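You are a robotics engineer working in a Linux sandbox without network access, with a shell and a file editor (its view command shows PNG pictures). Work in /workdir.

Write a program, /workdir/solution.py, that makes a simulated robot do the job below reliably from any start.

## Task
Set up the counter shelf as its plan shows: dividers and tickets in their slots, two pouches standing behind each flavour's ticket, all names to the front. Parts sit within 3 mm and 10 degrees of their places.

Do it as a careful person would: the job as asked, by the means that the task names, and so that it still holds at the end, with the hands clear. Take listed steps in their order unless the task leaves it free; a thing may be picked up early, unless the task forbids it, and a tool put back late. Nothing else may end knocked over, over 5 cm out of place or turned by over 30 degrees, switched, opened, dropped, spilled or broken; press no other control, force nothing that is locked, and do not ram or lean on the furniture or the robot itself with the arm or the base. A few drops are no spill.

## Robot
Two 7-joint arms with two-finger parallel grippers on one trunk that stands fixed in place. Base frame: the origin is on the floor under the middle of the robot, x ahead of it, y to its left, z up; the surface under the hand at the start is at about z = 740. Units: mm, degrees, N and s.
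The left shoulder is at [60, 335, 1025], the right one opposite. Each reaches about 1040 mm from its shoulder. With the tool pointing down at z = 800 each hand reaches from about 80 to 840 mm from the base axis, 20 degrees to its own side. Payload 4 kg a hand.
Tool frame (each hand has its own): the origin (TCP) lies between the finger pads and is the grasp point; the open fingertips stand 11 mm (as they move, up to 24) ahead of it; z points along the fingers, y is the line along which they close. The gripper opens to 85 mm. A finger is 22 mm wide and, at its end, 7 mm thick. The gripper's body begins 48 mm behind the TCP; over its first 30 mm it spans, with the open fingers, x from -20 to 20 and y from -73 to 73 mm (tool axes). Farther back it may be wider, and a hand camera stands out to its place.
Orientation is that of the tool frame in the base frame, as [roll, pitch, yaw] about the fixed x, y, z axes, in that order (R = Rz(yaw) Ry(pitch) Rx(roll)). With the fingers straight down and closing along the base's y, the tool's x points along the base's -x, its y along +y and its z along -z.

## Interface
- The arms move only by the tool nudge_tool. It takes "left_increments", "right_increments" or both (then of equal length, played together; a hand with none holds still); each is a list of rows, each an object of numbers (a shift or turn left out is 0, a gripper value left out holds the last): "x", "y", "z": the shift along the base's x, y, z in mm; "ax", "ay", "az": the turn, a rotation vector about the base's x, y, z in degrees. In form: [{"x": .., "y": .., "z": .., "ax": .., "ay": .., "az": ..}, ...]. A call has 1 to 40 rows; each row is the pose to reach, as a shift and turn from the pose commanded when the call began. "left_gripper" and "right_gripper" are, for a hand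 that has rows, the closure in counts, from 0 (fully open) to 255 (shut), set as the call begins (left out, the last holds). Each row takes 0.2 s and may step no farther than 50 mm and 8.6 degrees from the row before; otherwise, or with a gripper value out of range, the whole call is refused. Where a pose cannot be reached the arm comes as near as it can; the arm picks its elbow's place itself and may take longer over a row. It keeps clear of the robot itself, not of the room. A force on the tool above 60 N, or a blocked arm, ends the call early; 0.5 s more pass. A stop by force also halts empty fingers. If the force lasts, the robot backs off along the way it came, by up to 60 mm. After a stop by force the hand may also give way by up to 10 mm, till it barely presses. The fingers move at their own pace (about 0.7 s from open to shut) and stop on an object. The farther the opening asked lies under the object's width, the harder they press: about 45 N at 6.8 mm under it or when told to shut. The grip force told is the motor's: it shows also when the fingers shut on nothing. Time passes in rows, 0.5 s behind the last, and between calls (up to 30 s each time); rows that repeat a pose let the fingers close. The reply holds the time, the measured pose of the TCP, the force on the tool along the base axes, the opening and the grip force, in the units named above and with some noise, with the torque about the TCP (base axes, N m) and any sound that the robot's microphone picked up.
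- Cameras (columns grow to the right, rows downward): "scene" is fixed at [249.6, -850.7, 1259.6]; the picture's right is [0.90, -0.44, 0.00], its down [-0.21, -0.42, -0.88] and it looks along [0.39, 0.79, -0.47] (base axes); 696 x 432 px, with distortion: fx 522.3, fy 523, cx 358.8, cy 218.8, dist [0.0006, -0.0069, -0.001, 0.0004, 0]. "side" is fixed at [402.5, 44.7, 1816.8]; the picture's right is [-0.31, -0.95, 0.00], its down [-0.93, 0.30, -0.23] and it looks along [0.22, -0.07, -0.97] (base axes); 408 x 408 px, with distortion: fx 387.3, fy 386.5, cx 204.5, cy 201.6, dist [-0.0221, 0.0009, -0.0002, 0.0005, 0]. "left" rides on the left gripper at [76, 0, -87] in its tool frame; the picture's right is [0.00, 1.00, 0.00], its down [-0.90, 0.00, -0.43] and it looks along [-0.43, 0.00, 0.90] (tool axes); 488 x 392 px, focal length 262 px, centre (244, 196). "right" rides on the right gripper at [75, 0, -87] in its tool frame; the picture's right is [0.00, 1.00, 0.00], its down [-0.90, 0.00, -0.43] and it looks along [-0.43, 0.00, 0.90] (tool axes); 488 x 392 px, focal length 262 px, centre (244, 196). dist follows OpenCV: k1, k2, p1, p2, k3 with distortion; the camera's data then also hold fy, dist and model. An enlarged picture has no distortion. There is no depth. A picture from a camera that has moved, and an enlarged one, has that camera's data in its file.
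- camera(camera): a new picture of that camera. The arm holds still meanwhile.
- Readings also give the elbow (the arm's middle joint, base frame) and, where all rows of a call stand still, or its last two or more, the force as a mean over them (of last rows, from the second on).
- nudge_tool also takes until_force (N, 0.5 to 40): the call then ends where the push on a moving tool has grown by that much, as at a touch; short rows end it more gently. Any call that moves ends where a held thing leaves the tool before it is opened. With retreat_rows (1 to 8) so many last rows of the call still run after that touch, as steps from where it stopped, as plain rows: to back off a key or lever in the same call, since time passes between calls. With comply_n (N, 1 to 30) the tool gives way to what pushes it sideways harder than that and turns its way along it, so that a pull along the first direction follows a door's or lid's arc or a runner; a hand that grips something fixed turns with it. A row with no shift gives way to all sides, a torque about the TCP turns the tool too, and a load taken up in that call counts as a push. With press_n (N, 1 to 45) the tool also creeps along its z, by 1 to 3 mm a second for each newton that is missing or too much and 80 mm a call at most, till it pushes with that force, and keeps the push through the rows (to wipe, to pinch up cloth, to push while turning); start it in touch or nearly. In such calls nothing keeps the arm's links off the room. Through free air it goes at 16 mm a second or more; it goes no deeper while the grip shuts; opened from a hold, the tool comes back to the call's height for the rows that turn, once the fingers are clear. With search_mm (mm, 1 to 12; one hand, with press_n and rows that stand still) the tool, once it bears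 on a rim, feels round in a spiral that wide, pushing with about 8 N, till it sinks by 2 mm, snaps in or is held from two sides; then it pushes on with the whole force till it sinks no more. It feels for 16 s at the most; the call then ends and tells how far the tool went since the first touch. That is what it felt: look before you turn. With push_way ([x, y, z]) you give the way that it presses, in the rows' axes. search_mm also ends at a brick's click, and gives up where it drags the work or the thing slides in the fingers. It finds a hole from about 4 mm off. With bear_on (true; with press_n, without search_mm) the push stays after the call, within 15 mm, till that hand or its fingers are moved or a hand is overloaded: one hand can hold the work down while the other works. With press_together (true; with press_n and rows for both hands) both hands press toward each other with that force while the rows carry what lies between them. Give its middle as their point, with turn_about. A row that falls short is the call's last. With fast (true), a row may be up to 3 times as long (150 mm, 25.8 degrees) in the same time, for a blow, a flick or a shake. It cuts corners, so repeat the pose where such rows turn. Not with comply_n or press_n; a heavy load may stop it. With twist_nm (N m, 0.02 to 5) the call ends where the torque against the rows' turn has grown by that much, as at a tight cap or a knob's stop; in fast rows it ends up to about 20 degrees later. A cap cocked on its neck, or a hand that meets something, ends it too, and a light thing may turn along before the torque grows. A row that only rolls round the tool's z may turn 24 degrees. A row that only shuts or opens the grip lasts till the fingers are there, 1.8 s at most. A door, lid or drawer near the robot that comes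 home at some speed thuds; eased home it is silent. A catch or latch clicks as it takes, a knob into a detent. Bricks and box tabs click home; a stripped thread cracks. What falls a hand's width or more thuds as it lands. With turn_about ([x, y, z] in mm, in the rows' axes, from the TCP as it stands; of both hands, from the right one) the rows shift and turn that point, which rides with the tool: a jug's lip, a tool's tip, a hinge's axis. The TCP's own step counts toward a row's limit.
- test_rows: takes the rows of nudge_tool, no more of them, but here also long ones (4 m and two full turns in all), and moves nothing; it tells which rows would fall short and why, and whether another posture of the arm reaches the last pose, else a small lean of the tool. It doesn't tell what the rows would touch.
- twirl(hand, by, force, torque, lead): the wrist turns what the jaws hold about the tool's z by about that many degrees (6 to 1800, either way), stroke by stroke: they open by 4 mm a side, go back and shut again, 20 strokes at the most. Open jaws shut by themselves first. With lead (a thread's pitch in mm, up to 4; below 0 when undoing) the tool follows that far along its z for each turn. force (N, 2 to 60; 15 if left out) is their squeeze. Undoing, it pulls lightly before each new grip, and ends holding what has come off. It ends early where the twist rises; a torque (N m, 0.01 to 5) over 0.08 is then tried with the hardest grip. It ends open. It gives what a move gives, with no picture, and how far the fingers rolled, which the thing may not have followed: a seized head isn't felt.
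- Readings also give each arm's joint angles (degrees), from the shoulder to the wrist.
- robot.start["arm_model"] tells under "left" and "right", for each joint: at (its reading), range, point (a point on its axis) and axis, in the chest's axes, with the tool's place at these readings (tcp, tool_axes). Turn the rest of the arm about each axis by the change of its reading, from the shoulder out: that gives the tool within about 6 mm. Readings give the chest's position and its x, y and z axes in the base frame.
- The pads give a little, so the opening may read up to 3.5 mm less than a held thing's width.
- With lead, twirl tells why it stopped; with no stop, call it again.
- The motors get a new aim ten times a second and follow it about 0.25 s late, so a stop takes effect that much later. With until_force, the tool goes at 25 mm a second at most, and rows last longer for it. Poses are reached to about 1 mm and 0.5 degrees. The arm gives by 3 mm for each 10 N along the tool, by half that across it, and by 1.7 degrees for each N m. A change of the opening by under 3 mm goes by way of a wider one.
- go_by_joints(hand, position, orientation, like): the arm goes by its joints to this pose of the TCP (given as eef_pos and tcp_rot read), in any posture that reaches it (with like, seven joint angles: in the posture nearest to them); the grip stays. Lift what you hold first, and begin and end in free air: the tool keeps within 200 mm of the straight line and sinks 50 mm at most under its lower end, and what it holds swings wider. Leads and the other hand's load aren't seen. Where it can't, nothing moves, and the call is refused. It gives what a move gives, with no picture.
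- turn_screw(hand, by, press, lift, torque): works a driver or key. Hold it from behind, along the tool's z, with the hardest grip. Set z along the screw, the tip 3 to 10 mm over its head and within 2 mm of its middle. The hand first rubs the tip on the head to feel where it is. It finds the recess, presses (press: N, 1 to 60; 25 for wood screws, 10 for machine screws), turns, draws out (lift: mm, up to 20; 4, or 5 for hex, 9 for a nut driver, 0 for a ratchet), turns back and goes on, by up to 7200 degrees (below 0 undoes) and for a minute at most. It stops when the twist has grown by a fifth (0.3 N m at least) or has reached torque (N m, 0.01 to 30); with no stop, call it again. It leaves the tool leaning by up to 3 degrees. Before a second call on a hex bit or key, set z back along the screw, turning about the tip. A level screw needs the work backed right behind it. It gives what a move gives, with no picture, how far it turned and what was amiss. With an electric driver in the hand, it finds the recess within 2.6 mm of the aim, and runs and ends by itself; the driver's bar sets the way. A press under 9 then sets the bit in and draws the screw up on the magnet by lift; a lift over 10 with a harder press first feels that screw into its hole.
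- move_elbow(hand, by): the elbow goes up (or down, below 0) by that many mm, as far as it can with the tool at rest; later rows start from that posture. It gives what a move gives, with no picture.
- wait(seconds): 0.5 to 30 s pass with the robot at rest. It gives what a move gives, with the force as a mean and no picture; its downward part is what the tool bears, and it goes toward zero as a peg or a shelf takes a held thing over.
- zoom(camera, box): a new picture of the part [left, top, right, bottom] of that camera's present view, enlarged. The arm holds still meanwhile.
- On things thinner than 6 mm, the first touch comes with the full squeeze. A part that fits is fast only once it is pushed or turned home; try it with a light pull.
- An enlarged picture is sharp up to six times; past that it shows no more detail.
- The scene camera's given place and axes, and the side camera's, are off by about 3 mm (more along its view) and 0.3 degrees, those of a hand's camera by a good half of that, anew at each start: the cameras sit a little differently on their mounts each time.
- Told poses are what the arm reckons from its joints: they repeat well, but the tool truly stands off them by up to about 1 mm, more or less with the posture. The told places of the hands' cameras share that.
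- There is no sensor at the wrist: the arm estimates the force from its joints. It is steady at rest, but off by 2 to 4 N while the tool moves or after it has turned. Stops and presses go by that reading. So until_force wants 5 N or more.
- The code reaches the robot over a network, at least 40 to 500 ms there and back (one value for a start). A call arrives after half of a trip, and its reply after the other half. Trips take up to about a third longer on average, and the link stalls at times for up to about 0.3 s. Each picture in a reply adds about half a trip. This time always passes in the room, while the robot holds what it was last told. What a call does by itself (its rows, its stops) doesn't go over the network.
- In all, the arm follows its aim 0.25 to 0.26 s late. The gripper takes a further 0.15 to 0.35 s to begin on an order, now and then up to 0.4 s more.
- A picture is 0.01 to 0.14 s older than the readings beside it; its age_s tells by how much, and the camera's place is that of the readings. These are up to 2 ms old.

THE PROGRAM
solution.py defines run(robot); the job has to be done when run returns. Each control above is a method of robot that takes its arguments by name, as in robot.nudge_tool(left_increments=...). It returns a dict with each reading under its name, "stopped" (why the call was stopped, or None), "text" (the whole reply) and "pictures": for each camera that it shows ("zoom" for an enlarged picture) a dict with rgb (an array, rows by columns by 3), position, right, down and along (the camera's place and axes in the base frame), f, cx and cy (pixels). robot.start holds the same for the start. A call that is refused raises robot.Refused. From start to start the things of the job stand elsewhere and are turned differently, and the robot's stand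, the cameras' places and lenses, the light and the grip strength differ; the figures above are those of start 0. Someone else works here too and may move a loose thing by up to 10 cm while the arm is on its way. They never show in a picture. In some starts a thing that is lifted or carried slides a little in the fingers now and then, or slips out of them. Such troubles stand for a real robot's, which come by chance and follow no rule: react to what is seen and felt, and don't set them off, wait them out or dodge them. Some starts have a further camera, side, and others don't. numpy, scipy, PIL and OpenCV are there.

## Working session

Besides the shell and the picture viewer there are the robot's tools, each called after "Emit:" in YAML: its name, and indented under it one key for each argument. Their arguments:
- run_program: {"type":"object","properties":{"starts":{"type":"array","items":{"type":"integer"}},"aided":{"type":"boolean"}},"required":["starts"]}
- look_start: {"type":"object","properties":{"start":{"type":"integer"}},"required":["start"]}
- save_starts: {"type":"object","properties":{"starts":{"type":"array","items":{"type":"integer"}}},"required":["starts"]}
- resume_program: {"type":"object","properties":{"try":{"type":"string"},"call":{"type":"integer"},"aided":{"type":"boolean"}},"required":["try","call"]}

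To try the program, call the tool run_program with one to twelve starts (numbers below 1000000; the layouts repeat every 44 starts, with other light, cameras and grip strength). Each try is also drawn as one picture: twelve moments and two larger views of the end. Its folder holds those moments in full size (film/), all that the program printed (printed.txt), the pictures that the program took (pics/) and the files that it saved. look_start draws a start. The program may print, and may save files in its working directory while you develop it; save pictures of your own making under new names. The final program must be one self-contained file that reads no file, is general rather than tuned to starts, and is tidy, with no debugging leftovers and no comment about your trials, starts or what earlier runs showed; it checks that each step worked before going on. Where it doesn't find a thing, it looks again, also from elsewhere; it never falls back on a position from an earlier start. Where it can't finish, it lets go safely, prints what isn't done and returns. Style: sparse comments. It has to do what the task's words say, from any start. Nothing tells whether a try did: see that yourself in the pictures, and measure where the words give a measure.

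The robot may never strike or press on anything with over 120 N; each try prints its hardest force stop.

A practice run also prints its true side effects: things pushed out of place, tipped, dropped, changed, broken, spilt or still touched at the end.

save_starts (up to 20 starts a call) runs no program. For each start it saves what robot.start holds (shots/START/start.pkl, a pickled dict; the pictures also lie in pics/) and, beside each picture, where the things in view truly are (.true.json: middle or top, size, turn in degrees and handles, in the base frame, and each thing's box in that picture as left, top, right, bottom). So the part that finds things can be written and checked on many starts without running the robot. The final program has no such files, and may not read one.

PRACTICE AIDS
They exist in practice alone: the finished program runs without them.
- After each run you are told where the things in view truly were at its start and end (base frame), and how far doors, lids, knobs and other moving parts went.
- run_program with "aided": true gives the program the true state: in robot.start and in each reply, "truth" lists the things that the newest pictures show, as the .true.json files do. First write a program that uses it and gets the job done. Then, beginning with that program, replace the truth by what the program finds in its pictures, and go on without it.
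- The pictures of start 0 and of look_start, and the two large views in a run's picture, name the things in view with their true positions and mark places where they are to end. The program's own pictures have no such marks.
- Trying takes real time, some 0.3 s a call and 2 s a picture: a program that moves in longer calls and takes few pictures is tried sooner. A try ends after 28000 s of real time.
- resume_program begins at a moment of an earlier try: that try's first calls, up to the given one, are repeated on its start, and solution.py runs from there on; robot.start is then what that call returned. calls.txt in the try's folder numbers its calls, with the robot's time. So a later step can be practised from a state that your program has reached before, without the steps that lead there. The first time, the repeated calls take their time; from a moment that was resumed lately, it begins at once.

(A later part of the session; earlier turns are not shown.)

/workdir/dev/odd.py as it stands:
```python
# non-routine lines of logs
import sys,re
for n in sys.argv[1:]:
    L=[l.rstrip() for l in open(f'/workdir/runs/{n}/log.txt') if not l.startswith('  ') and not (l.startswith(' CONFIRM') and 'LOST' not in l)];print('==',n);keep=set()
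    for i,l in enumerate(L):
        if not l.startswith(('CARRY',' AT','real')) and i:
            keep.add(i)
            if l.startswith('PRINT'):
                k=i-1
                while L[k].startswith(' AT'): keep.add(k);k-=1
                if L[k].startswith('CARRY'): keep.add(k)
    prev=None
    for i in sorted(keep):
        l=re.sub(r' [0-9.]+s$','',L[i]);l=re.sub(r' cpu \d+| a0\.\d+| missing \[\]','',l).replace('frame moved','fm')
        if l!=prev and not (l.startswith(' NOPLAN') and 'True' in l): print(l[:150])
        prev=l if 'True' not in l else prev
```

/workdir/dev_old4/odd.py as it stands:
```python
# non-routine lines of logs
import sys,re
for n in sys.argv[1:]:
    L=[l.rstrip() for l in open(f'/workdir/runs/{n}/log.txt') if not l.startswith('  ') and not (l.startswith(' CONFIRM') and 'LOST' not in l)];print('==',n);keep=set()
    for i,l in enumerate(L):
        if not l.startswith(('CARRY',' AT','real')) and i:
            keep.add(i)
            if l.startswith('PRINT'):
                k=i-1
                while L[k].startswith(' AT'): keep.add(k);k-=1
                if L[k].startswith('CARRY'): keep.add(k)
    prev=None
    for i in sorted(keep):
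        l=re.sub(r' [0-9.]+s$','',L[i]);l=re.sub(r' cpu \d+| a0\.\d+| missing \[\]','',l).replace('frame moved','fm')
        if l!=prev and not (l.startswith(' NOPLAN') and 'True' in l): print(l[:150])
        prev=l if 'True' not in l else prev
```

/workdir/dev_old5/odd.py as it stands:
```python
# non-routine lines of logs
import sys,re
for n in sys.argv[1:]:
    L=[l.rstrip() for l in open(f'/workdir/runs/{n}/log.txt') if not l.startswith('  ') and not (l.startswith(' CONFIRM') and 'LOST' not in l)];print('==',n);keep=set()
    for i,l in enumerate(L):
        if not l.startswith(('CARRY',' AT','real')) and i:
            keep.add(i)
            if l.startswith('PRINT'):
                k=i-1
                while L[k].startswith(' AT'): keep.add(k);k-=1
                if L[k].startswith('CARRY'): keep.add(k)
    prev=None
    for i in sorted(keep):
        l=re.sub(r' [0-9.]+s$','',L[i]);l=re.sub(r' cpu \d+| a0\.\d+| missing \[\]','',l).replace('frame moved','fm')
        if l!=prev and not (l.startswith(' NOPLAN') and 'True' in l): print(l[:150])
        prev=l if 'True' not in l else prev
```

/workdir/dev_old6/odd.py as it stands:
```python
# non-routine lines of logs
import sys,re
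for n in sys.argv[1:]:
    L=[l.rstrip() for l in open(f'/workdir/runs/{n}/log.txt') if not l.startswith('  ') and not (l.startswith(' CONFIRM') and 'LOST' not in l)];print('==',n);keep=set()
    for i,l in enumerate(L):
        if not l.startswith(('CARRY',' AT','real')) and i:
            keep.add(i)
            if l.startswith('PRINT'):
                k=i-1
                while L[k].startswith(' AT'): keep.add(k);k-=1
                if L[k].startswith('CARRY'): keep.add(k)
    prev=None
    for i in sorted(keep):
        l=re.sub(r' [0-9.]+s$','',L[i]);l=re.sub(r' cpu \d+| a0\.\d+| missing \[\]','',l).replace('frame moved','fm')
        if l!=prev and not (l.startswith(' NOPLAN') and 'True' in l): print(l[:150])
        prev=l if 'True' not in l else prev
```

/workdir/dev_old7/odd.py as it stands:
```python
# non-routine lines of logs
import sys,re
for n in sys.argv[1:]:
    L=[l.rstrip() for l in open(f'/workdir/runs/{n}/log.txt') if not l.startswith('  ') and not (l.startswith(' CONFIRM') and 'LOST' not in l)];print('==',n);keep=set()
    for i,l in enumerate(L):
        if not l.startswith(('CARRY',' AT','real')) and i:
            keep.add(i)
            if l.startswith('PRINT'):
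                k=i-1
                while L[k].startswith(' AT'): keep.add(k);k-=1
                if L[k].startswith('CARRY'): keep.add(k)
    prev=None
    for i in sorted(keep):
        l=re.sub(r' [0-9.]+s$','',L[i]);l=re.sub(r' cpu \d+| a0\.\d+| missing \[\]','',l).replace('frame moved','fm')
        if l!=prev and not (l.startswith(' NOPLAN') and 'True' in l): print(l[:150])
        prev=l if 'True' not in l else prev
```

```bash
cd /workdir/dev; wc -l p*.py; cat p6_job.py
```

```text
  149 p1_geom.py
  393 p2_shapes.py
  276 p3_vision.py
  244 p4_arm.py
  333 p5_counter.py
  491 p6_job.py
 1886 total


# ---------------------------------------------------------------- planning

STAND_OFF = shift(z=-60)
MOST_DRAGS = 6
Carry = namedtuple('Carry', 'cost thing arm grasp target')


def first(options):
    return next(filter(None, options), None)


def sweep(tool, grasp):
    """The room that the hand takes as it comes in, shuts and lifts."""
    shut, opened = hand_boxes(grasp.width, 5), hand_boxes(grasp.opening, 5)
    return (shut.at(tool) + shut.at(shift(z=40) @ tool) + opened.at(tool)
            + opened.at(tool @ shift(z=-30)) + opened.at(tool @ STAND_OFF))


def clearance(tool, grasp, obstacles):
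    return sweep(tool, grasp).gap(obstacles, 15)


def crowding(tool, grasp, obstacles):
    gap = clearance(tool, grasp, obstacles)
    return 3 / (gap + 0.5) if gap > 0.2 else np.inf


def reach_cost(arm, tools):
    tools = np.array([tools, tools @ STAND_OFF, shift(z=60) @ tools])
    points = np.array([tools, tools @ shift(z=-WRIST_TO_TCP)])[..., None, :2, 3]
    apart = norm(points - arm.other.joints()[:, :2], axis=-1).min((0, -1))
    return np.where(apart > 150, arm.strain(tools), np.inf).max(0)


class Planner:
    def __init__(self, rig, counter):
        self.rig, self.counter = rig, counter
        self.failures = []

    def costs(self, grasps, poses, obstacles):
        """The cost of holding a thing at each of some like poses (rows) by each arm and grasp."""
        tools = np.array(poses)[:, None] @ np.array([grasp.tool for grasp in grasps])
        costs = np.stack([reach_cost(arm, tools) for arm in self.rig.arms], 1)
        for k, grasp in enumerate(grasps):
            if np.isfinite(costs[..., k]).any():
                costs[..., k] += grasp.cost / 2 + crowding(tools[0, k], grasp, obstacles)
        for arm, tool in self.failures:
            unlike = (norm(tools[..., :3, 3] - tool[:3, 3], axis=-1) / 40
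                      + norm(tools[..., :3, :3] - tool[:3, :3], axis=(-2, -1)) * 2)
            costs[:, self.rig.arms.index(arm)] += 2 * np.exp(-unlike ** 2)
        return costs.reshape(len(poses), -1)

    def free_spots(self, thing):
        counter = self.counter
        boxes = sum((lost.shape.boxes.at(pose) for lost in counter.missing() for pose in lost.former),
                    counter.boxes(thing))
        room = Boxes.spanning((-60, 60, -60, 60, 0, 110))
        spots = [counter.front @ shift(x, y) for x in (-260, -170, -80, 80, 170, 260) for y in (118, 178)]
        return [spot for spot in spots if room.at(spot).gap(boxes) > 0]

    def rests(self, shape, without):
        """Groups of like poses to put a thing down in, on the table or in the rack, each with its cost."""
        counter, centred, spots = self.counter, shift(*-shape.middle), self.free_spots(without)
        groups = [([shape.resting(spot @ turn('z', yaw) @ footing @ centred)
                    for spot in spots for yaw in range(0, 360, 20)], cost) for footing, cost in shape.footings]
        if counter.rack.pose is not None:
            slots = [counter.rack.pose @ slot for slot in shape.slots]
            slots = [slot for slot in slots if not counter.in_the_way(shape.boxes.at(slot).grown(4), without)]
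            groups += [([shape.resting(slot @ turn('z', yaw) @ edge @ centred, slot[2, 3])
                         for slot in slots for yaw in (0, 180)], 1.5) for edge in Plate.ON_EDGE]
        return [(poses, cost) for poses, cost in groups if poses]

    def carry(self, thing, goal):
        """The first carry on the easiest way to the goal, or to a rest elsewhere if there is no goal."""
        shape, obstacles = thing.shape, self.counter.obstacles(thing)
        holder = next((arm for arm in self.rig.arms if arm.load is thing), None)
        grasps = shape.grasps + ([holder.grasp] if holder else [])
        options = list(itertools.product(self.rig.arms, grasps))
        if holder:
            start = np.where([arm is holder and grasp is holder.grasp for arm, grasp in options], 0, np.inf)
        else:
            start = self.costs(grasps, [thing.pose], obstacles)[0]
        ends = [] if goal is None else [goal @ twin for twin in shape.twins]
        tables = [self.costs(grasps, [end], obstacles) for end in ends]
        targets, checked, floor = list(ends), set(), self.counter.table.grown((500, 500, 0))
        if not np.isfinite(start).any():
            return None
        if not ends or (start + np.vstack(tables)).min() > 5:
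            for poses, cost in self.rests(shape, thing if ends or holder else None):
                targets += poses
                tables.append(self.costs(grasps, poses, floor) + cost)
        costs = np.vstack(tables or [np.full(len(options), np.inf)])
        while chain := cheapest_chain(start, costs, len(ends) or len(targets)):
            total, holds = chain
            unchecked = {hold for hold in holds if hold[0] >= len(ends)} - checked
            if not unchecked:
                row, column = holds[0]
                return Carry(total, thing, *options[column], targets[row])
            for row, column in unchecked:
                grasp = options[column][1]
                tool = targets[row] @ grasp.tool
                costs[row, column] += 3 * (crowding(tool, grasp, obstacles) - min(crowding(tool, grasp, floor), 5))
            checked |= unchecked
        return None

    def drag(self, thing):
        """A short drag under the shut fingertips to where the thing is easier to grasp."""
        counter, shape, presses = self.counter, thing.shape, thing.presses()
        obstacles, pivot = counter.obstacles(thing), shift(*apply(thing.pose, shape.press_points[0]))
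        start = self.costs(presses, [thing.pose], obstacles)[0]
        if thing.drags >= MOST_DRAGS or not np.isfinite(start).any():
            return None

        def overlap(move):
            return -min(thing.boxes().at(shift(z=9) @ move).gap(obstacles), 0)

        drags, options = [], list(itertools.product(self.rig.arms, presses))
        for mm, way, yaw in itertools.product((20, 40), range(0, 360, 45), (0, -40, 40)):
            move = shift(*mm * turn('z', way)[:3, 0]) @ pivot @ turn('z', yaw) @ inv(pivot)
            target, jam = move @ thing.pose, overlap(move) - overlap(np.eye(4))
            if jam < 6 and shape.boxes.at(target).corners()[..., 0].min() > counter.front[0, 3] + 30:
                totals = start + self.costs(presses, [target], obstacles)[0]
                ease = np.exp(-self.costs(shape.grasps, [target], obstacles) / 3).sum()
                cost = totals.min() - 3 * np.log(ease + 1e-3) + max(jam, 0) / 2 + mm / 30 + abs(yaw) / 20
                drags.append(Carry(cost, thing, *options[totals.argmin()], target))
        return min((drag for drag in drags if np.isfinite(drag.cost)), key=lambda drag: drag.cost, default=None)

    def blockers(self, thing):
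        """The fewest neighbours that have to go before the thing can be grasped, or else dragged."""
        counter = self.counter
        fixed = sum((fixture.boxes() for fixture in counter.known() if fixture.shape.hollow), counter.table)
        for grasps in (thing.shape.grasps, thing.presses()):
            costs = self.costs(grasps, [thing.pose], fixed + counter.card.boxes()).reshape(2, -1).min(0)
            groups = [counter.in_the_way(sweep(thing.pose @ grasps[k].tool, grasps[k]).grown(0.3), thing)
                      for k in np.argsort(costs) if np.isfinite(costs[k])]
            if any(groups):
                return min(filter(None, groups), key=len)
        return []

    def route(self, arm, target, by_joints):
        """The poses above the hand and above its target between which it passes clear of everything."""
        body, obstacles = arm.body(), self.counter.obstacles(arm.load)

        def gap(poses):
            return min(body.at(pose).gap(obstacles, 40) for pose in poses)

        def can_rise(low, high):
            return gap(arm.glide([low, high], 20)) > min(gap([low]) - 1, 3)

        for height in (890 if arm.load else 920, 950, 990, 1030) if by_joints else (0, 860, 900, 940, 980, 1030):
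            up, over = arm.raised(arm.aim, height), arm.raised(target, height)
            if by_joints:
                clear = gap(arm.swing_path(up, over)) > 35
            else:
                clear = gap(arm.glide([up, up, over], 20, 5)) > 18
            if (clear and can_rise(arm.aim, up) and can_rise(target, over)
                    and (by_joints or arm.can_follow([up, over, target]))):
                return up, over
        return None


def cheapest_chain(start, costs, ends):
    """The cost and the holds (pose, option) of the best run of carries to one of the first rows."""
    to_go = [np.where(np.arange(len(costs)) < ends, 0, np.inf)]
    for _ in range(3):
        to_go.append(np.minimum(to_go[-1], (costs + (costs + to_go[-1][:, None]).min(0)).min(1)))
    total, holds, row = (start + costs + to_go[-1][:, None]).min(), [], None
    if not np.isfinite(total):
        return None
    while row is None or row >= ends:
        totals = (start if row is None else costs[row]) + costs + to_go.pop()[:, None]
        onto, column = np.unravel_index(totals.argmin(), totals.shape)
        holds += [(onto, column)] + ([] if row is None else [(row, column)])
        row = onto
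    return total, holds


# ---------------------------------------------------------------- the job

# Vantages: how far to the hand's own side, how far back and how high; of the table, then of the frame.
LOOKOUT, OVERHEAD = (400, 200, 450), (240, 420, 430)
ABOVE_FRAME, BEFORE_FRAME = (200, -60, 270), (220, -300, 300)
MOST_CARRIES = 80


class Job:
    def __init__(self, robot):
        self.rig = Rig(robot)
        self.arms = self.rig.arms
        self.counter = Counter()
        self.planner = Planner(self.rig, self.counter)
        self.carries = 0

    def travel(self, arm, target):
        """Takes the hand over the target; if it is empty or turns far, by the joints, which keeps the elbow in."""
        arm.correct()
        twist = abs(swing_and_twist(target)[1] - swing_and_twist(arm.aim)[1])
        for by_joints in (False, True) if arm.load and twist < 65 else (True, False):
            route = self.planner.route(arm, target, by_joints)
            if route and not by_joints:
                return arm.go(*route, mm=28)
            if route:
                if not near(arm.aim, route[0], 5, 1):
                    arm.follow(route[:1])
                if arm.swing(route[1]):
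                    return None
        raise Setback(f'no way for the {arm.name} hand')

    def watch(self, arm, axes, vantage, x, y):
        """Takes an empty hand to a vantage, with its camera on a point."""
        across, deep, high = vantage
        pose = arm.camera.facing(*apply(axes, [(-across * arm.side, deep, high), (x, y, 20)]))
        if not near(arm.aim, pose, 15, 3):
            try:
                self.travel(arm, pose)
            except Setback:
                arm.follow([arm.raised(arm.aim, 1030)], mm=12, until_force=15)
                arm.swing(arm.raised(pose, 1030))
        if arm.opening < FULLY_OPEN:
            arm.set_opening(FULLY_OPEN)

    def park(self):
        for arm in self.arms:
            self.watch(arm, self.counter.front, LOOKOUT, 0, 380)

    def get_bearings(self):
        counter, views = self.counter, []
        for arm in self.arms:
            arm.camera.calibrate()
        for eye, ahead in (((400, 380, 1200), 620), ((450, 280, 1250), 750), ((420, 450, 1150), 550)):
            for arm in self.arms:
                arm.swing(arm.camera.facing(np.multiply(eye, (1, arm.side, 1)), (ahead, 0, TABLE_Z)))
            views += [arm.camera.balanced_look() for arm in self.arms]
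            if counter.find_table(views):
                counter.read_plan(views)
                counter.find([counter.frame], counter.evidences(views))
                if counter.frame.pose is not None:
                    return
        raise Setback("the table, the plan or the frame wasn't found")

    def frame_has_moved(self, views):
        counter, frame = self.counter, self.counter.frame
        pose = counter.sight(frame, views).pose
        moved = frame.shape.distance(pose, frame.pose) > 7
        if moved:
            counter.move_frame(pose)
        return moved

    def measure_frame(self):
        counter = self.counter
        for arm in self.arms:
            self.watch(arm, counter.frame.pose, ABOVE_FRAME, -120 * arm.side, 0)
        counter.refit_frame([arm.camera.look() for arm in self.arms])

    def tile(self, axes, x, y, half_x=170, half_y=140):
        region = apply(axes, CUBE * (half_x, half_y, 45) + (x, y, 45))
        return [self.counter.anchor(arm, arm.camera.look(region)) for arm in self.arms]

    def shelf_tiles(self):
        frame = self.counter.frame.pose
        return (self.tile(frame, -90, 0, 110, 80) + self.tile(frame, 90, 0, 110, 80)
                + self.tile(frame, 0, -140, 160, 70))

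    def survey(self):
        """Looks closely at the shelf, then over the whole table for as long as something is missing."""
        counter = self.counter
        self.measure_frame()
        views = self.shelf_tiles()
        for arm in self.arms:
            self.watch(arm, counter.frame.pose, BEFORE_FRAME, 0, -90)
        views += self.shelf_tiles()
        counter.take_stock(views, 2.5)
        for vantage in (LOOKOUT, OVERHEAD):
            if counter.missing():
                for x in (-325, 325, 0):
                    for arm in self.arms:
                        self.watch(arm, counter.front, vantage, x, 380)
                    views += self.tile(counter.front, x, 400) + self.tile(counter.front, x, 130)
                counter.take_stock(views, 4, searching=True)
        self.park()

    def glance(self):
        """Tells whether the frame and the things yet to be placed are still where they were."""
        counter = self.counter
        views, missing = [arm.camera.look() for arm in self.arms], counter.missing()
        if self.frame_has_moved(views):
            return False
        watched = counter.fixtures[1:] + counter.unplaced()
        evidences = counter.evidences(list(map(counter.anchor, self.arms, views)),
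                                      [thing for thing in counter.known() if thing not in watched])
        counter.confirm(watched, evidences, 10)
        return counter.missing() == missing

    def due(self, patient=True):
        """The empty places whose turn it is; without patience, also those of later steps."""
        empty = self.counter.empty_places()
        return [place for place in empty if type(place.shape) is type(empty[0].shape) or not patient]

    def carry_away(self, thing):
        """A carry that takes a thing to its place if that is due, or else to a rest."""
        goals = [place.pose for place in self.due()
                 if place.shape is thing.shape and not self.counter.in_the_way(place.boxes(), thing)]
        goals.sort(key=lambda goal: thing.shape.distance(goal, thing.pose) > 20)
        return first(self.planner.carry(thing, goal) for goal in goals + [None])

    def make_room(self, thing):
        """A drag that frees a thing, or a carry that takes away a neighbour."""
        drag = self.planner.drag(thing)
        if drag and drag.cost < 20 and thing.drags < 2:
            return drag
        carry = first(self.planner.carry(blocker, None) for blocker in self.planner.blockers(thing))
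        thing.hemmed_in = bool(carry)
        return carry or drag

    def fill(self, place):
        carries = (self.planner.carry(thing, place.pose)
                   for thing in self.counter.unplaced() if thing.shape is place.shape)
        return min(filter(None, carries), key=lambda carry: carry.cost, default=None)

    def next_carry(self, patient):
        counter = self.counter
        unplaced = counter.unplaced()
        urgent = ([thing for thing in counter.in_frame() if thing in unplaced]
                  + [thing for thing in unplaced if thing.hemmed_in])
        places = [place for place in self.due(patient) if not counter.in_the_way(place.boxes())]
        wanted = [thing for thing in unplaced if any(thing.shape is place.shape for place in places)]
        return (first(map(self.carry_away, urgent)) or first(map(self.make_room, urgent))
                or first(map(self.fill, places)) or first(map(self.make_room, wanted)))

    def set_down(self, arm):
        """A carry that puts the load on the nearest free spot, turned as it is."""
        thing = arm.load
        ways = sorted((spot[:3, 3] - thing.middle() for spot in self.planner.free_spots(thing)), key=norm)
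        return first(Carry(0, thing, arm, arm.grasp, thing.shape.resting(shift(*way) @ thing.pose)) for way in ways)

    def approach(self, arm, thing, grasp):
        planned, stand_off = thing.pose, thing.pose @ grasp.tool @ STAND_OFF
        arm.set_opening(grasp.opening)
        self.travel(arm, stand_off)
        arm.go(stand_off, mm=25)
        self.counter.look_at(thing, arm)
        thing.pose = min((thing.pose @ twin for twin in thing.shape.twins), key=lambda pose: norm(pose - planned))
        if (not near(planned, thing.pose, 12, 15)
                or clearance(thing.pose @ grasp.tool, grasp, self.counter.obstacles(thing)) < -1):
            raise Setback(f'the {thing.name} needs another grasp')

    def pick(self, arm, thing, grasp):
        tool, arm.grasp = thing.pose @ grasp.tool, grasp
        arm.go(tool @ shift(z=-35), mm=15)
        if grasp.shallow:
            arm.go(tool @ shift(z=-5), mm=6, until_force=12)
            if arm.follow([shift(z=-3) @ tool], mm=1, until_force=6):
                arm.go(shift(z=1) @ arm.aim)
        else:
            arm.go(tool, mm=6, until_force=12)
        arm.set_opening(grasp.width - 7)
        if not arm.holding or arm.width > grasp.width + 6:
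            raise Setback(f'no hold on the {thing.name}')
        x, _, z = apply(inv(tool), arm.pose[:3, 3])
        arm.load, arm.grasp = thing, grasp._replace(tool=grasp.tool @ shift(x, 0, z))
        arm.go(shift(z=25) @ tool, mm=6, until_force=15)

    def drag(self, arm, thing, grasp, move):
        thing.drags += 1
        tool = thing.pose @ grasp.tool
        self.planner.failures.append((arm, move @ tool))
        arm.go(shift(z=12) @ tool, mm=12)
        if arm.follow([shift(z=-12) @ tool], mm=2, until_force=6):
            arm.follow([move @ arm.aim], mm=3, press_n=7, push_way=[0, 0, -1])
        arm.follow([shift(z=10) @ arm.aim, arm.aim @ STAND_OFF], mm=12)
        thing.former, thing.pose = [thing.pose], move @ thing.pose
        self.counter.look_at(thing, arm)

    def check_load(self, arm, target):
        if not arm.holding:
            raise Setback(f'the {arm.load.name} has slipped out')
        self.counter.look_at_load(arm)
        if clearance(shift(z=3) @ target @ arm.grasp.tool, arm.grasp, self.counter.obstacles(arm.load)) < -2:
            raise Setback(f'the {arm.load.name} sits wrongly in the fingers')

    def put(self, arm, target):
        thing, shape = arm.load, arm.load.shape

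        def above(height, aside=(0, 0)):
            return shift(*aside, height) @ target @ arm.grasp.tool

        self.travel(arm, above(65))
        self.check_load(arm, target)
        body, obstacles = arm.body(), self.counter.obstacles(thing)
        berth = max(((0, 0), (-3, 0)), key=lambda aside: body.at(above(25, aside)).gap(obstacles, 3))
        arm.go(arm.raised(above(65, berth), arm.aim[2, 3]), above(65, berth), mm=15)
        for aside in ((0, 0), (0, 0), (-1.5, 1), (1.5, -1), (-1.5, -1), (1.5, 1)):
            arm.go(above(20, berth), mm=6, until_force=10)
            self.check_load(arm, target)
            arm.go(above(19, aside), mm=3)
            arm.follow([above(-shape.seating_depth, aside)], mm=3, until_force=shape.seating_force)
            self.check_load(arm, target)
            if shape.lowest(thing.pose) < shape.lowest(target) + 4.5:
                break
        else:
            raise Setback(f"the {thing.name} doesn't go in")
        self.let_go(arm)
        thing.pose = self.counter.settled(shape, thing.pose)
        self.counter.look_at(thing, arm)

    def let_go(self, arm):
        arm.set_opening(max(arm.grasp.opening, arm.width + 4 * arm.holding))
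        arm.load = arm.grasp = None
        arm.follow([arm.aim @ STAND_OFF], mm=12)

    def attempt(self, carry):
        """Makes a carry and tells whether it worked; if not, the hand draws back with what it still holds."""
        _, thing, arm, grasp, target = carry
        tool, move = thing.pose @ grasp.tool, target @ inv(thing.pose)
        try:
            if not arm.load:
                self.approach(arm, thing, grasp)
                if not grasp.width:
                    self.drag(arm, thing, grasp, move)
                    return False
                if thing.fills(Thing('goal', thing.shape, target)):
                    return True
                thing.touch_ups += near(thing.pose, target, 10, 20)
                self.pick(arm, thing, grasp)
            thing.hemmed_in, thing.searches, thing.refuted = False, 0, []
            tool = target @ arm.grasp.tool
            self.put(arm, target)
            return True
        except Setback as setback:
            print(setback)
        if arm.load:
            arm.follow([arm.raised(arm.aim, 900)], mm=12)
            thing.pose = arm.pose @ inv(arm.grasp.tool)
            if not arm.holding:
                arm.load = arm.grasp = None
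                thing.forget()
                return False
        elif arm.grasp:
            self.let_go(arm)
            thing.forget(refuted=True)
        self.planner.failures.append((arm, tool))
        return False

    def unload(self, arm):
        """Puts down what a hand still holds after a setback, if need be right where it is."""
        for _ in range(3):
            if arm.load and (carry := self.planner.carry(arm.load, None) or self.set_down(arm)):
                self.attempt(carry)
        if arm.load:
            arm.load.forget()
            arm.follow([placed(arm.aim, (*arm.aim[:2, 3], TABLE_Z))], mm=5, until_force=7)
            self.let_go(arm)

    def carry_on(self, patient):
        """Makes carries for as long as all goes as planned."""
        while self.carries < MOST_CARRIES and (carry := self.next_carry(patient)):
            self.carries += 1
            worked = self.attempt(carry)
            self.unload(carry.arm)
            self.park()
            if not (self.glance() and worked):
                return

    def work(self):
        idle = 0
        self.survey()
        while self.counter.empty_places() and idle < 3:
            carries = self.carries
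            self.carry_on(patient=idle < 2)
            idle = 0 if self.carries > carries else idle + 1
            for thing in self.counter.unplaced() if idle else ():
                thing.forget()
            self.survey()

    def run(self):
        try:
            self.get_bearings()
            self.work()
        except Setback as setback:
            print(f'stopped: {setback}')
        if self.counter.frame.pose is None:
            print('not done: the whole shelf')
        else:
            for place in self.counter.empty_places():
                print(f'not done: {place.name}')


def run(robot):
    Job(robot).run()
```

```bash
cd /workdir/dev; python3 odd.py 019_start18 019_start19 019_start24 | cut -c1-170 | head -120
```

```text
== 019_start18
CARRY divider l w3 [34 0 -94] to [-90 9 32] $1.2
 AT 30 [51.6 -154.1 26] ERR [-0.4 -0.1 0] y-89 t0/0 e0.95 c0.83 o0.0
PRINT TESTDROP from [-90 -1 160]
SURVEY 34-72 t282 fm 0.2 missing [divider]
CARRY divider l w3 [34 0 -94] to [-90 9 32] $1.3
 AT 72 [15.6 -154.9 26] ERR [-0.4 0.1 0] y-89 t0/0 e0.97 c0.86 o0.0
PRINT TESTDROP from [-15 -118 160]
 FIND 78+24 divider [12.7 -159.9 25.6] up [0 -19 98] ERR [-0.3 0.1 -0.4] y-89 t12/11 e0.93 c0.73 a2.65 o0.1
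SURVEY 76-114 t457 fm 0.3 missing [divider]
CARRY divider l w3 [34 0 -94] to [-90 9 32] $1.7
 AT 114 [-20.2 -156 26] ERR [-0.2 0 0] y-89 t0/0 e0.95 c0.53 o0.0
PRINT left hand: row 7: FORCE
CARRY divider l w3 [34 0 -94] to [52 -155 26] $2.3
PRINT TESTDROP from [51 -164 116]
 FIND 122+24 divider [8.1 -107.5 29.3] up [-6 0 100] ERR [0.1 -0.5 0.3] y-91 t4/4 e0.94 c0.69 a3.34 o0.2
SURVEY 120-158 t647 fm 0.4 missing [divider]
CARRY divider r w3 [0 0 -100] to [52 -155 26] $8.5
 AT 158 [8 -107.4 29.1] up [-6 0 100] ERR [0 -0.4 0.1] y-91 t4/4 e0.95 c0.51 o0.2
PRINT right hand: row 6: the held thing left the tool
 FIND 164+24 divider [8.3 -102.5 29.5] up [7 0 100] ERR [0.3 -0.5 0.5] y-90 t4/4 e0.93 c0.70 a3.45 o0.4
SURVEY 162-200 t821 fm 0.2 missing [divider]
CARRY divider r w3 [34 0 -94] to [-90 9 32] $2.5
 AT 212 [-19.7 -158.3 26] ERR [0.3 -0.3 0] y-88 t0/0 e0.98 c0.85 o0.0
PRINT right hand: row 8: FORCE
SURVEY 226-264 t1071 fm 0.2 missing [divider]
CARRY divider l w3 [17 0 -98] to [-90 9 32] $3.1
 AT 264 [-19.5 -155.9 26] ERR [0.5 0.1 0] y-89 t0/0 e0.94 c0.71 o0.0
PRINT the divider doesnt go in
 FIND 304+24 divider [-114.8 16.5 42.7] up [-53 85 -5] ERR [0.2 -0.5 0.7] y-178 t90/93 e0.92 c0.63 a4.36 o0.2
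SURVEY 302-328 t1238 fm 0.7
CARRY ratlami ticket r w3 [-17 0 -98] to [-45 -56 32] $1.1
 AT 412 [-97.4 -181.5 26] ERR [0.6 0.5 0] y-89 t0/0 e0.96 c0.78 o0.0
PRINT TESTDROP from [-60 -106 121]
 FIND 418+24 ratlami ticket [-102.2 -181.5 26] ERR [0.8 -0.5 0] y-89 t0/0 e0.93 c0.60 a1.13 o0.0
SURVEY 416-442 t1775 fm 0.4
CARRY ratlami pouch r w68 [0 34 -94] to [-45 -20 66] $1.5
 AT 598 [-172.8 -349.4 52.2] ERR [-0.8 0.6 -0.8] y-129 t0/0 e0.68 c0.23 o0.1
PRINT right hand: row 13: the held thing left the tool
 FIND 604+24 ratlami pouch [35.4 -303.6 12.7] up [0 99 -14] ERR [0.4 -0.6 1.7] y8 t98/98 e0.74 c0.86 a1.82 o0.1
SURVEY 602-628 t2642 fm 0.1
REFUSED go_by_joints it found no way there; nothing moved
SURVEY 700-714 t3046 fm 0.2
VERDICT worst 2.1 OK
== 019_start19
CARRY aloo pouch r w68 [0 0 -100] to [64 -293 52] $3.9
 AT 134 [395.4 -5.5 56.3] ERR [1.4 -0.5 0.3] y-84 t0/0 e0.62 c0.53 o0.1
PRINT TESTDROP from [84 -275 240]
 FIND 140+24 aloo pouch [193.2 -349.1 11.5] up [0 99 -14] ERR [-1.8 -0.1 0.5] y-56 t99/98 e0.75 c0.62 a1.15 o0.1
SURVEY 138-164 t592 fm 0.5
CARRY aloo pouch l w64 [0 94 -34] to [153 -354 52] $7.5
 AT 248 [-380.7 -117.7 14] up [-4 -99 -14] ERR [1.3 1.3 -1] y-86 t98/98 e0.75 c0.54 o0.2
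PRINT TESTDROP from [158 -367 122]
 FIND 254+24 aloo pouch [188.9 -287.7 11.8] up [0 -99 -14] ERR [-0.1 -0.7 0.8] y-121 t98/98 e0.80 c0.62 a1.76 o0.1
SURVEY 252-278 t1062 fm 0.1
CARRY ratlami pouch r w68 [0 34 -94] to [-45 -20 66] $1.2
 AT 314 [-95.9 -293 52.2] ERR [0.1 0 -0.8] y-131 t0/0 e0.61 c0.30 o0.1
PRINT TESTDROP from [-64 -121 152]
 FIND 320+24 ratlami pouch [-88.4 -289.7 12.7] up [0 99 -14] ERR [-1.4 0.3 1.7] y-88 t98/98 e0.72 c0.83 a1.46 o0.1
SURVEY 318-344 t1313 fm 0.1
CARRY ratlami pouch r w65 [0 -87 -50] to [153 -354 52] $7.4
 AT 344 [-86.1 -289.5 9.5] up [3 99 -11] ERR [0.9 0.5 -1.5] y-88 t98/96 e0.87 c0.88 o0.2
PRINT the ratlami pouch needs another grasp
SURVEY 348-362 t1381 fm 0.2
CARRY ratlami pouch r w65 [0 -87 -50] to [154 -353 52] $9.3
 AT 362 [-86.5 -289 9.1] up [5 99 -12] ERR [0.5 1 -1.9] y-88 t98/97 e0.72 c0.89 o0.2
PRINT the ratlami pouch needs another grasp
SURVEY 366-380 t1434 fm 0.1
CARRY ratlami pouch r w65 [0 -87 -50] to [154 -354 52] $11.3
 AT 380 [-86.2 -289.4 9] up [5 99 -12] ERR [0.8 0.6 -2] y-88 t98/97 e0.73 c0.90 o0.2
PRINT the ratlami pouch needs another grasp
SURVEY 384-398 t1487 fm 0.2
CARRY ratlami pouch r w65 [0 -87 -50] to [153 -354 52] $13.3
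 AT 398 [-86.7 -289.3 8.5] up [5 99 -12] ERR [0.3 0.7 -2.5] y-88 t98/97 e0.71 c0.90 o0.3
PRINT the ratlami pouch needs another grasp
SURVEY 402-416 t1538 fm 0.3
CARRY gathiya pouch l w68 [0 9 -100] to [45 -20 66] $1.3
 AT 464 [152.1 -350.6 49.4] up [-1 -1 100] ERR [0.1 1.4 -2.6] y-51 t0/1 e0.77 c0.64 o0.2
PRINT TESTDROP from [111 -224 138]
 FIND 470+24 gathiya pouch [141.7 -310.4 52.2] ERR [0.7 0.6 0.2] y-58 t0/0 e0.61 c0.53 a1.08 o0.1
SURVEY 468-494 t1838 fm 0.2
SURVEY 530-544 t2048 fm 0.3
VERDICT worst 1.6 OK
== 019_start24
CARRY pudina ticket r w3 [0 0 -100] to [135 -56 32] $0.7
 AT 110 [-100.8 -131.2 26] ERR [-0.8 -0.2 0] y-88 t0/0 e0.79 c0.30 o0.0
PRINT right hand: row 1: the held thing left the tool
 FIND 116+24 pudina ticket [-101 -127.5 26] ERR [0 0.5 0] y-89 t0/0 e0.83 c0.41 a1.58 o0.0
SURVEY 114-140 t569 fm 0.4
CARRY pudina ticket r w3 [0 0 -100] to [135 -56 32] $0.7
 AT 140 [-101 -128 26] ERR [0 0 0] y-89 t0/0 e0.82 c0.19 o0.0
PRINT the pudina ticket doesnt go in
SURVEY 178-192 t714 fm 0.2
 CONFIRM 202+2 pudina ticket LOST [135 -56 32] y-90 t0 e0.34 c-0.87 o0.1
 FIND 206+24 pudina ticket [135 -56.1 32] ERR [0 -0.1 0] y-90 t0/0 e0.71 c0.08 a1.42 o0.0
SURVEY 204-230 t823 fm 0.3
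CARRY aloo pouch r w68 [0 26 -97] to [-135 28 66] $0.9
 AT 230 [392.6 -12.6 56.2] ERR [0.6 0.4 0.2] y-86 t0/0 e0.66 c0.57 o0.1
PRINT TESTDROP from [87 9 240]
 FIND 236+24 aloo pouch [147.2 39.9 62.8] up [-1 -66 75] ERR [0.2 -1.1 -0.2] y-87 t42/41 e0.90 c0.52 a2.70 o0.2
SURVEY 234-260 t929 fm 0.2
CARRY ratlami pouch l w68 [0 17 -98] to [-45 28 66] $1.6
 AT 272 [-274.9 1.1 56.3] ERR [-0.9 1.1 -0.7] y-100 t0/0 e0.71 c0.43 o0.1
PRINT TESTDROP from [-71 24 240]
SURVEY 276-314 t1166 fm 0.5 missing [ratlami pouch]
CARRY ratlami pouch r w58 [0 -98 -17] to [-167 -354 13] up [0 99 -14] $15.2
 AT 326 [285.5 -121.2 16.7] up [0 99 -14] ERR [1.5 2.8 1.7] y81 t98/98 e0.54 c0.75 o0.1
PRINT TESTDROP from [17 -280 120]
 FIND 332+24 ratlami pouch [78.9 -248.7 13.7] up [2 100 0] ERR [0.9 -0.7 -0.3] y89 t91/90 e0.84 c0.92 a2.03 o0.2
SURVEY 330-368 t1386 fm 0.4 missing [ratlami pouch]
CARRY gathiya pouch r w68 [0 9 -100] to [45 28 66] $1.2
 AT 404 [-75.5 -292.4 49.8] ERR [-0.5 -0.4 -2.2] y-152 t0/1 e0.83 c0.60 o0.2
PRINT TESTDROP from [-30 -169 240]
 FIND 410+24 gathiya pouch [8 -243.7 52.2] ERR [0 0.3 0.2] y-106 t0/0 e0.71 c0.50 a1.18 o0.1
SURVEY 408-446 t1727 fm 0.3 missing [ratlami pouch]
CARRY aloo ticket r w3 [0 0 -100] to [-135 -56 32] $0.8
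 AT 446 [-127.4 -56.6 33.3] up [1 23 -97] ERR [7.6 1.4 1.3] y-90 t7/167 e0.57 c-0.42 o0.8
PRINT the aloo ticket needs another grasp
 CONFIRM 448+2 aloo ticket LOST [-135 -58 32] y-90 t7 e0.44 c-0.48 o0.2
SURVEY 450-488 t1893 fm 0.1 missing [aloo ticket, ratlami pouch]
```

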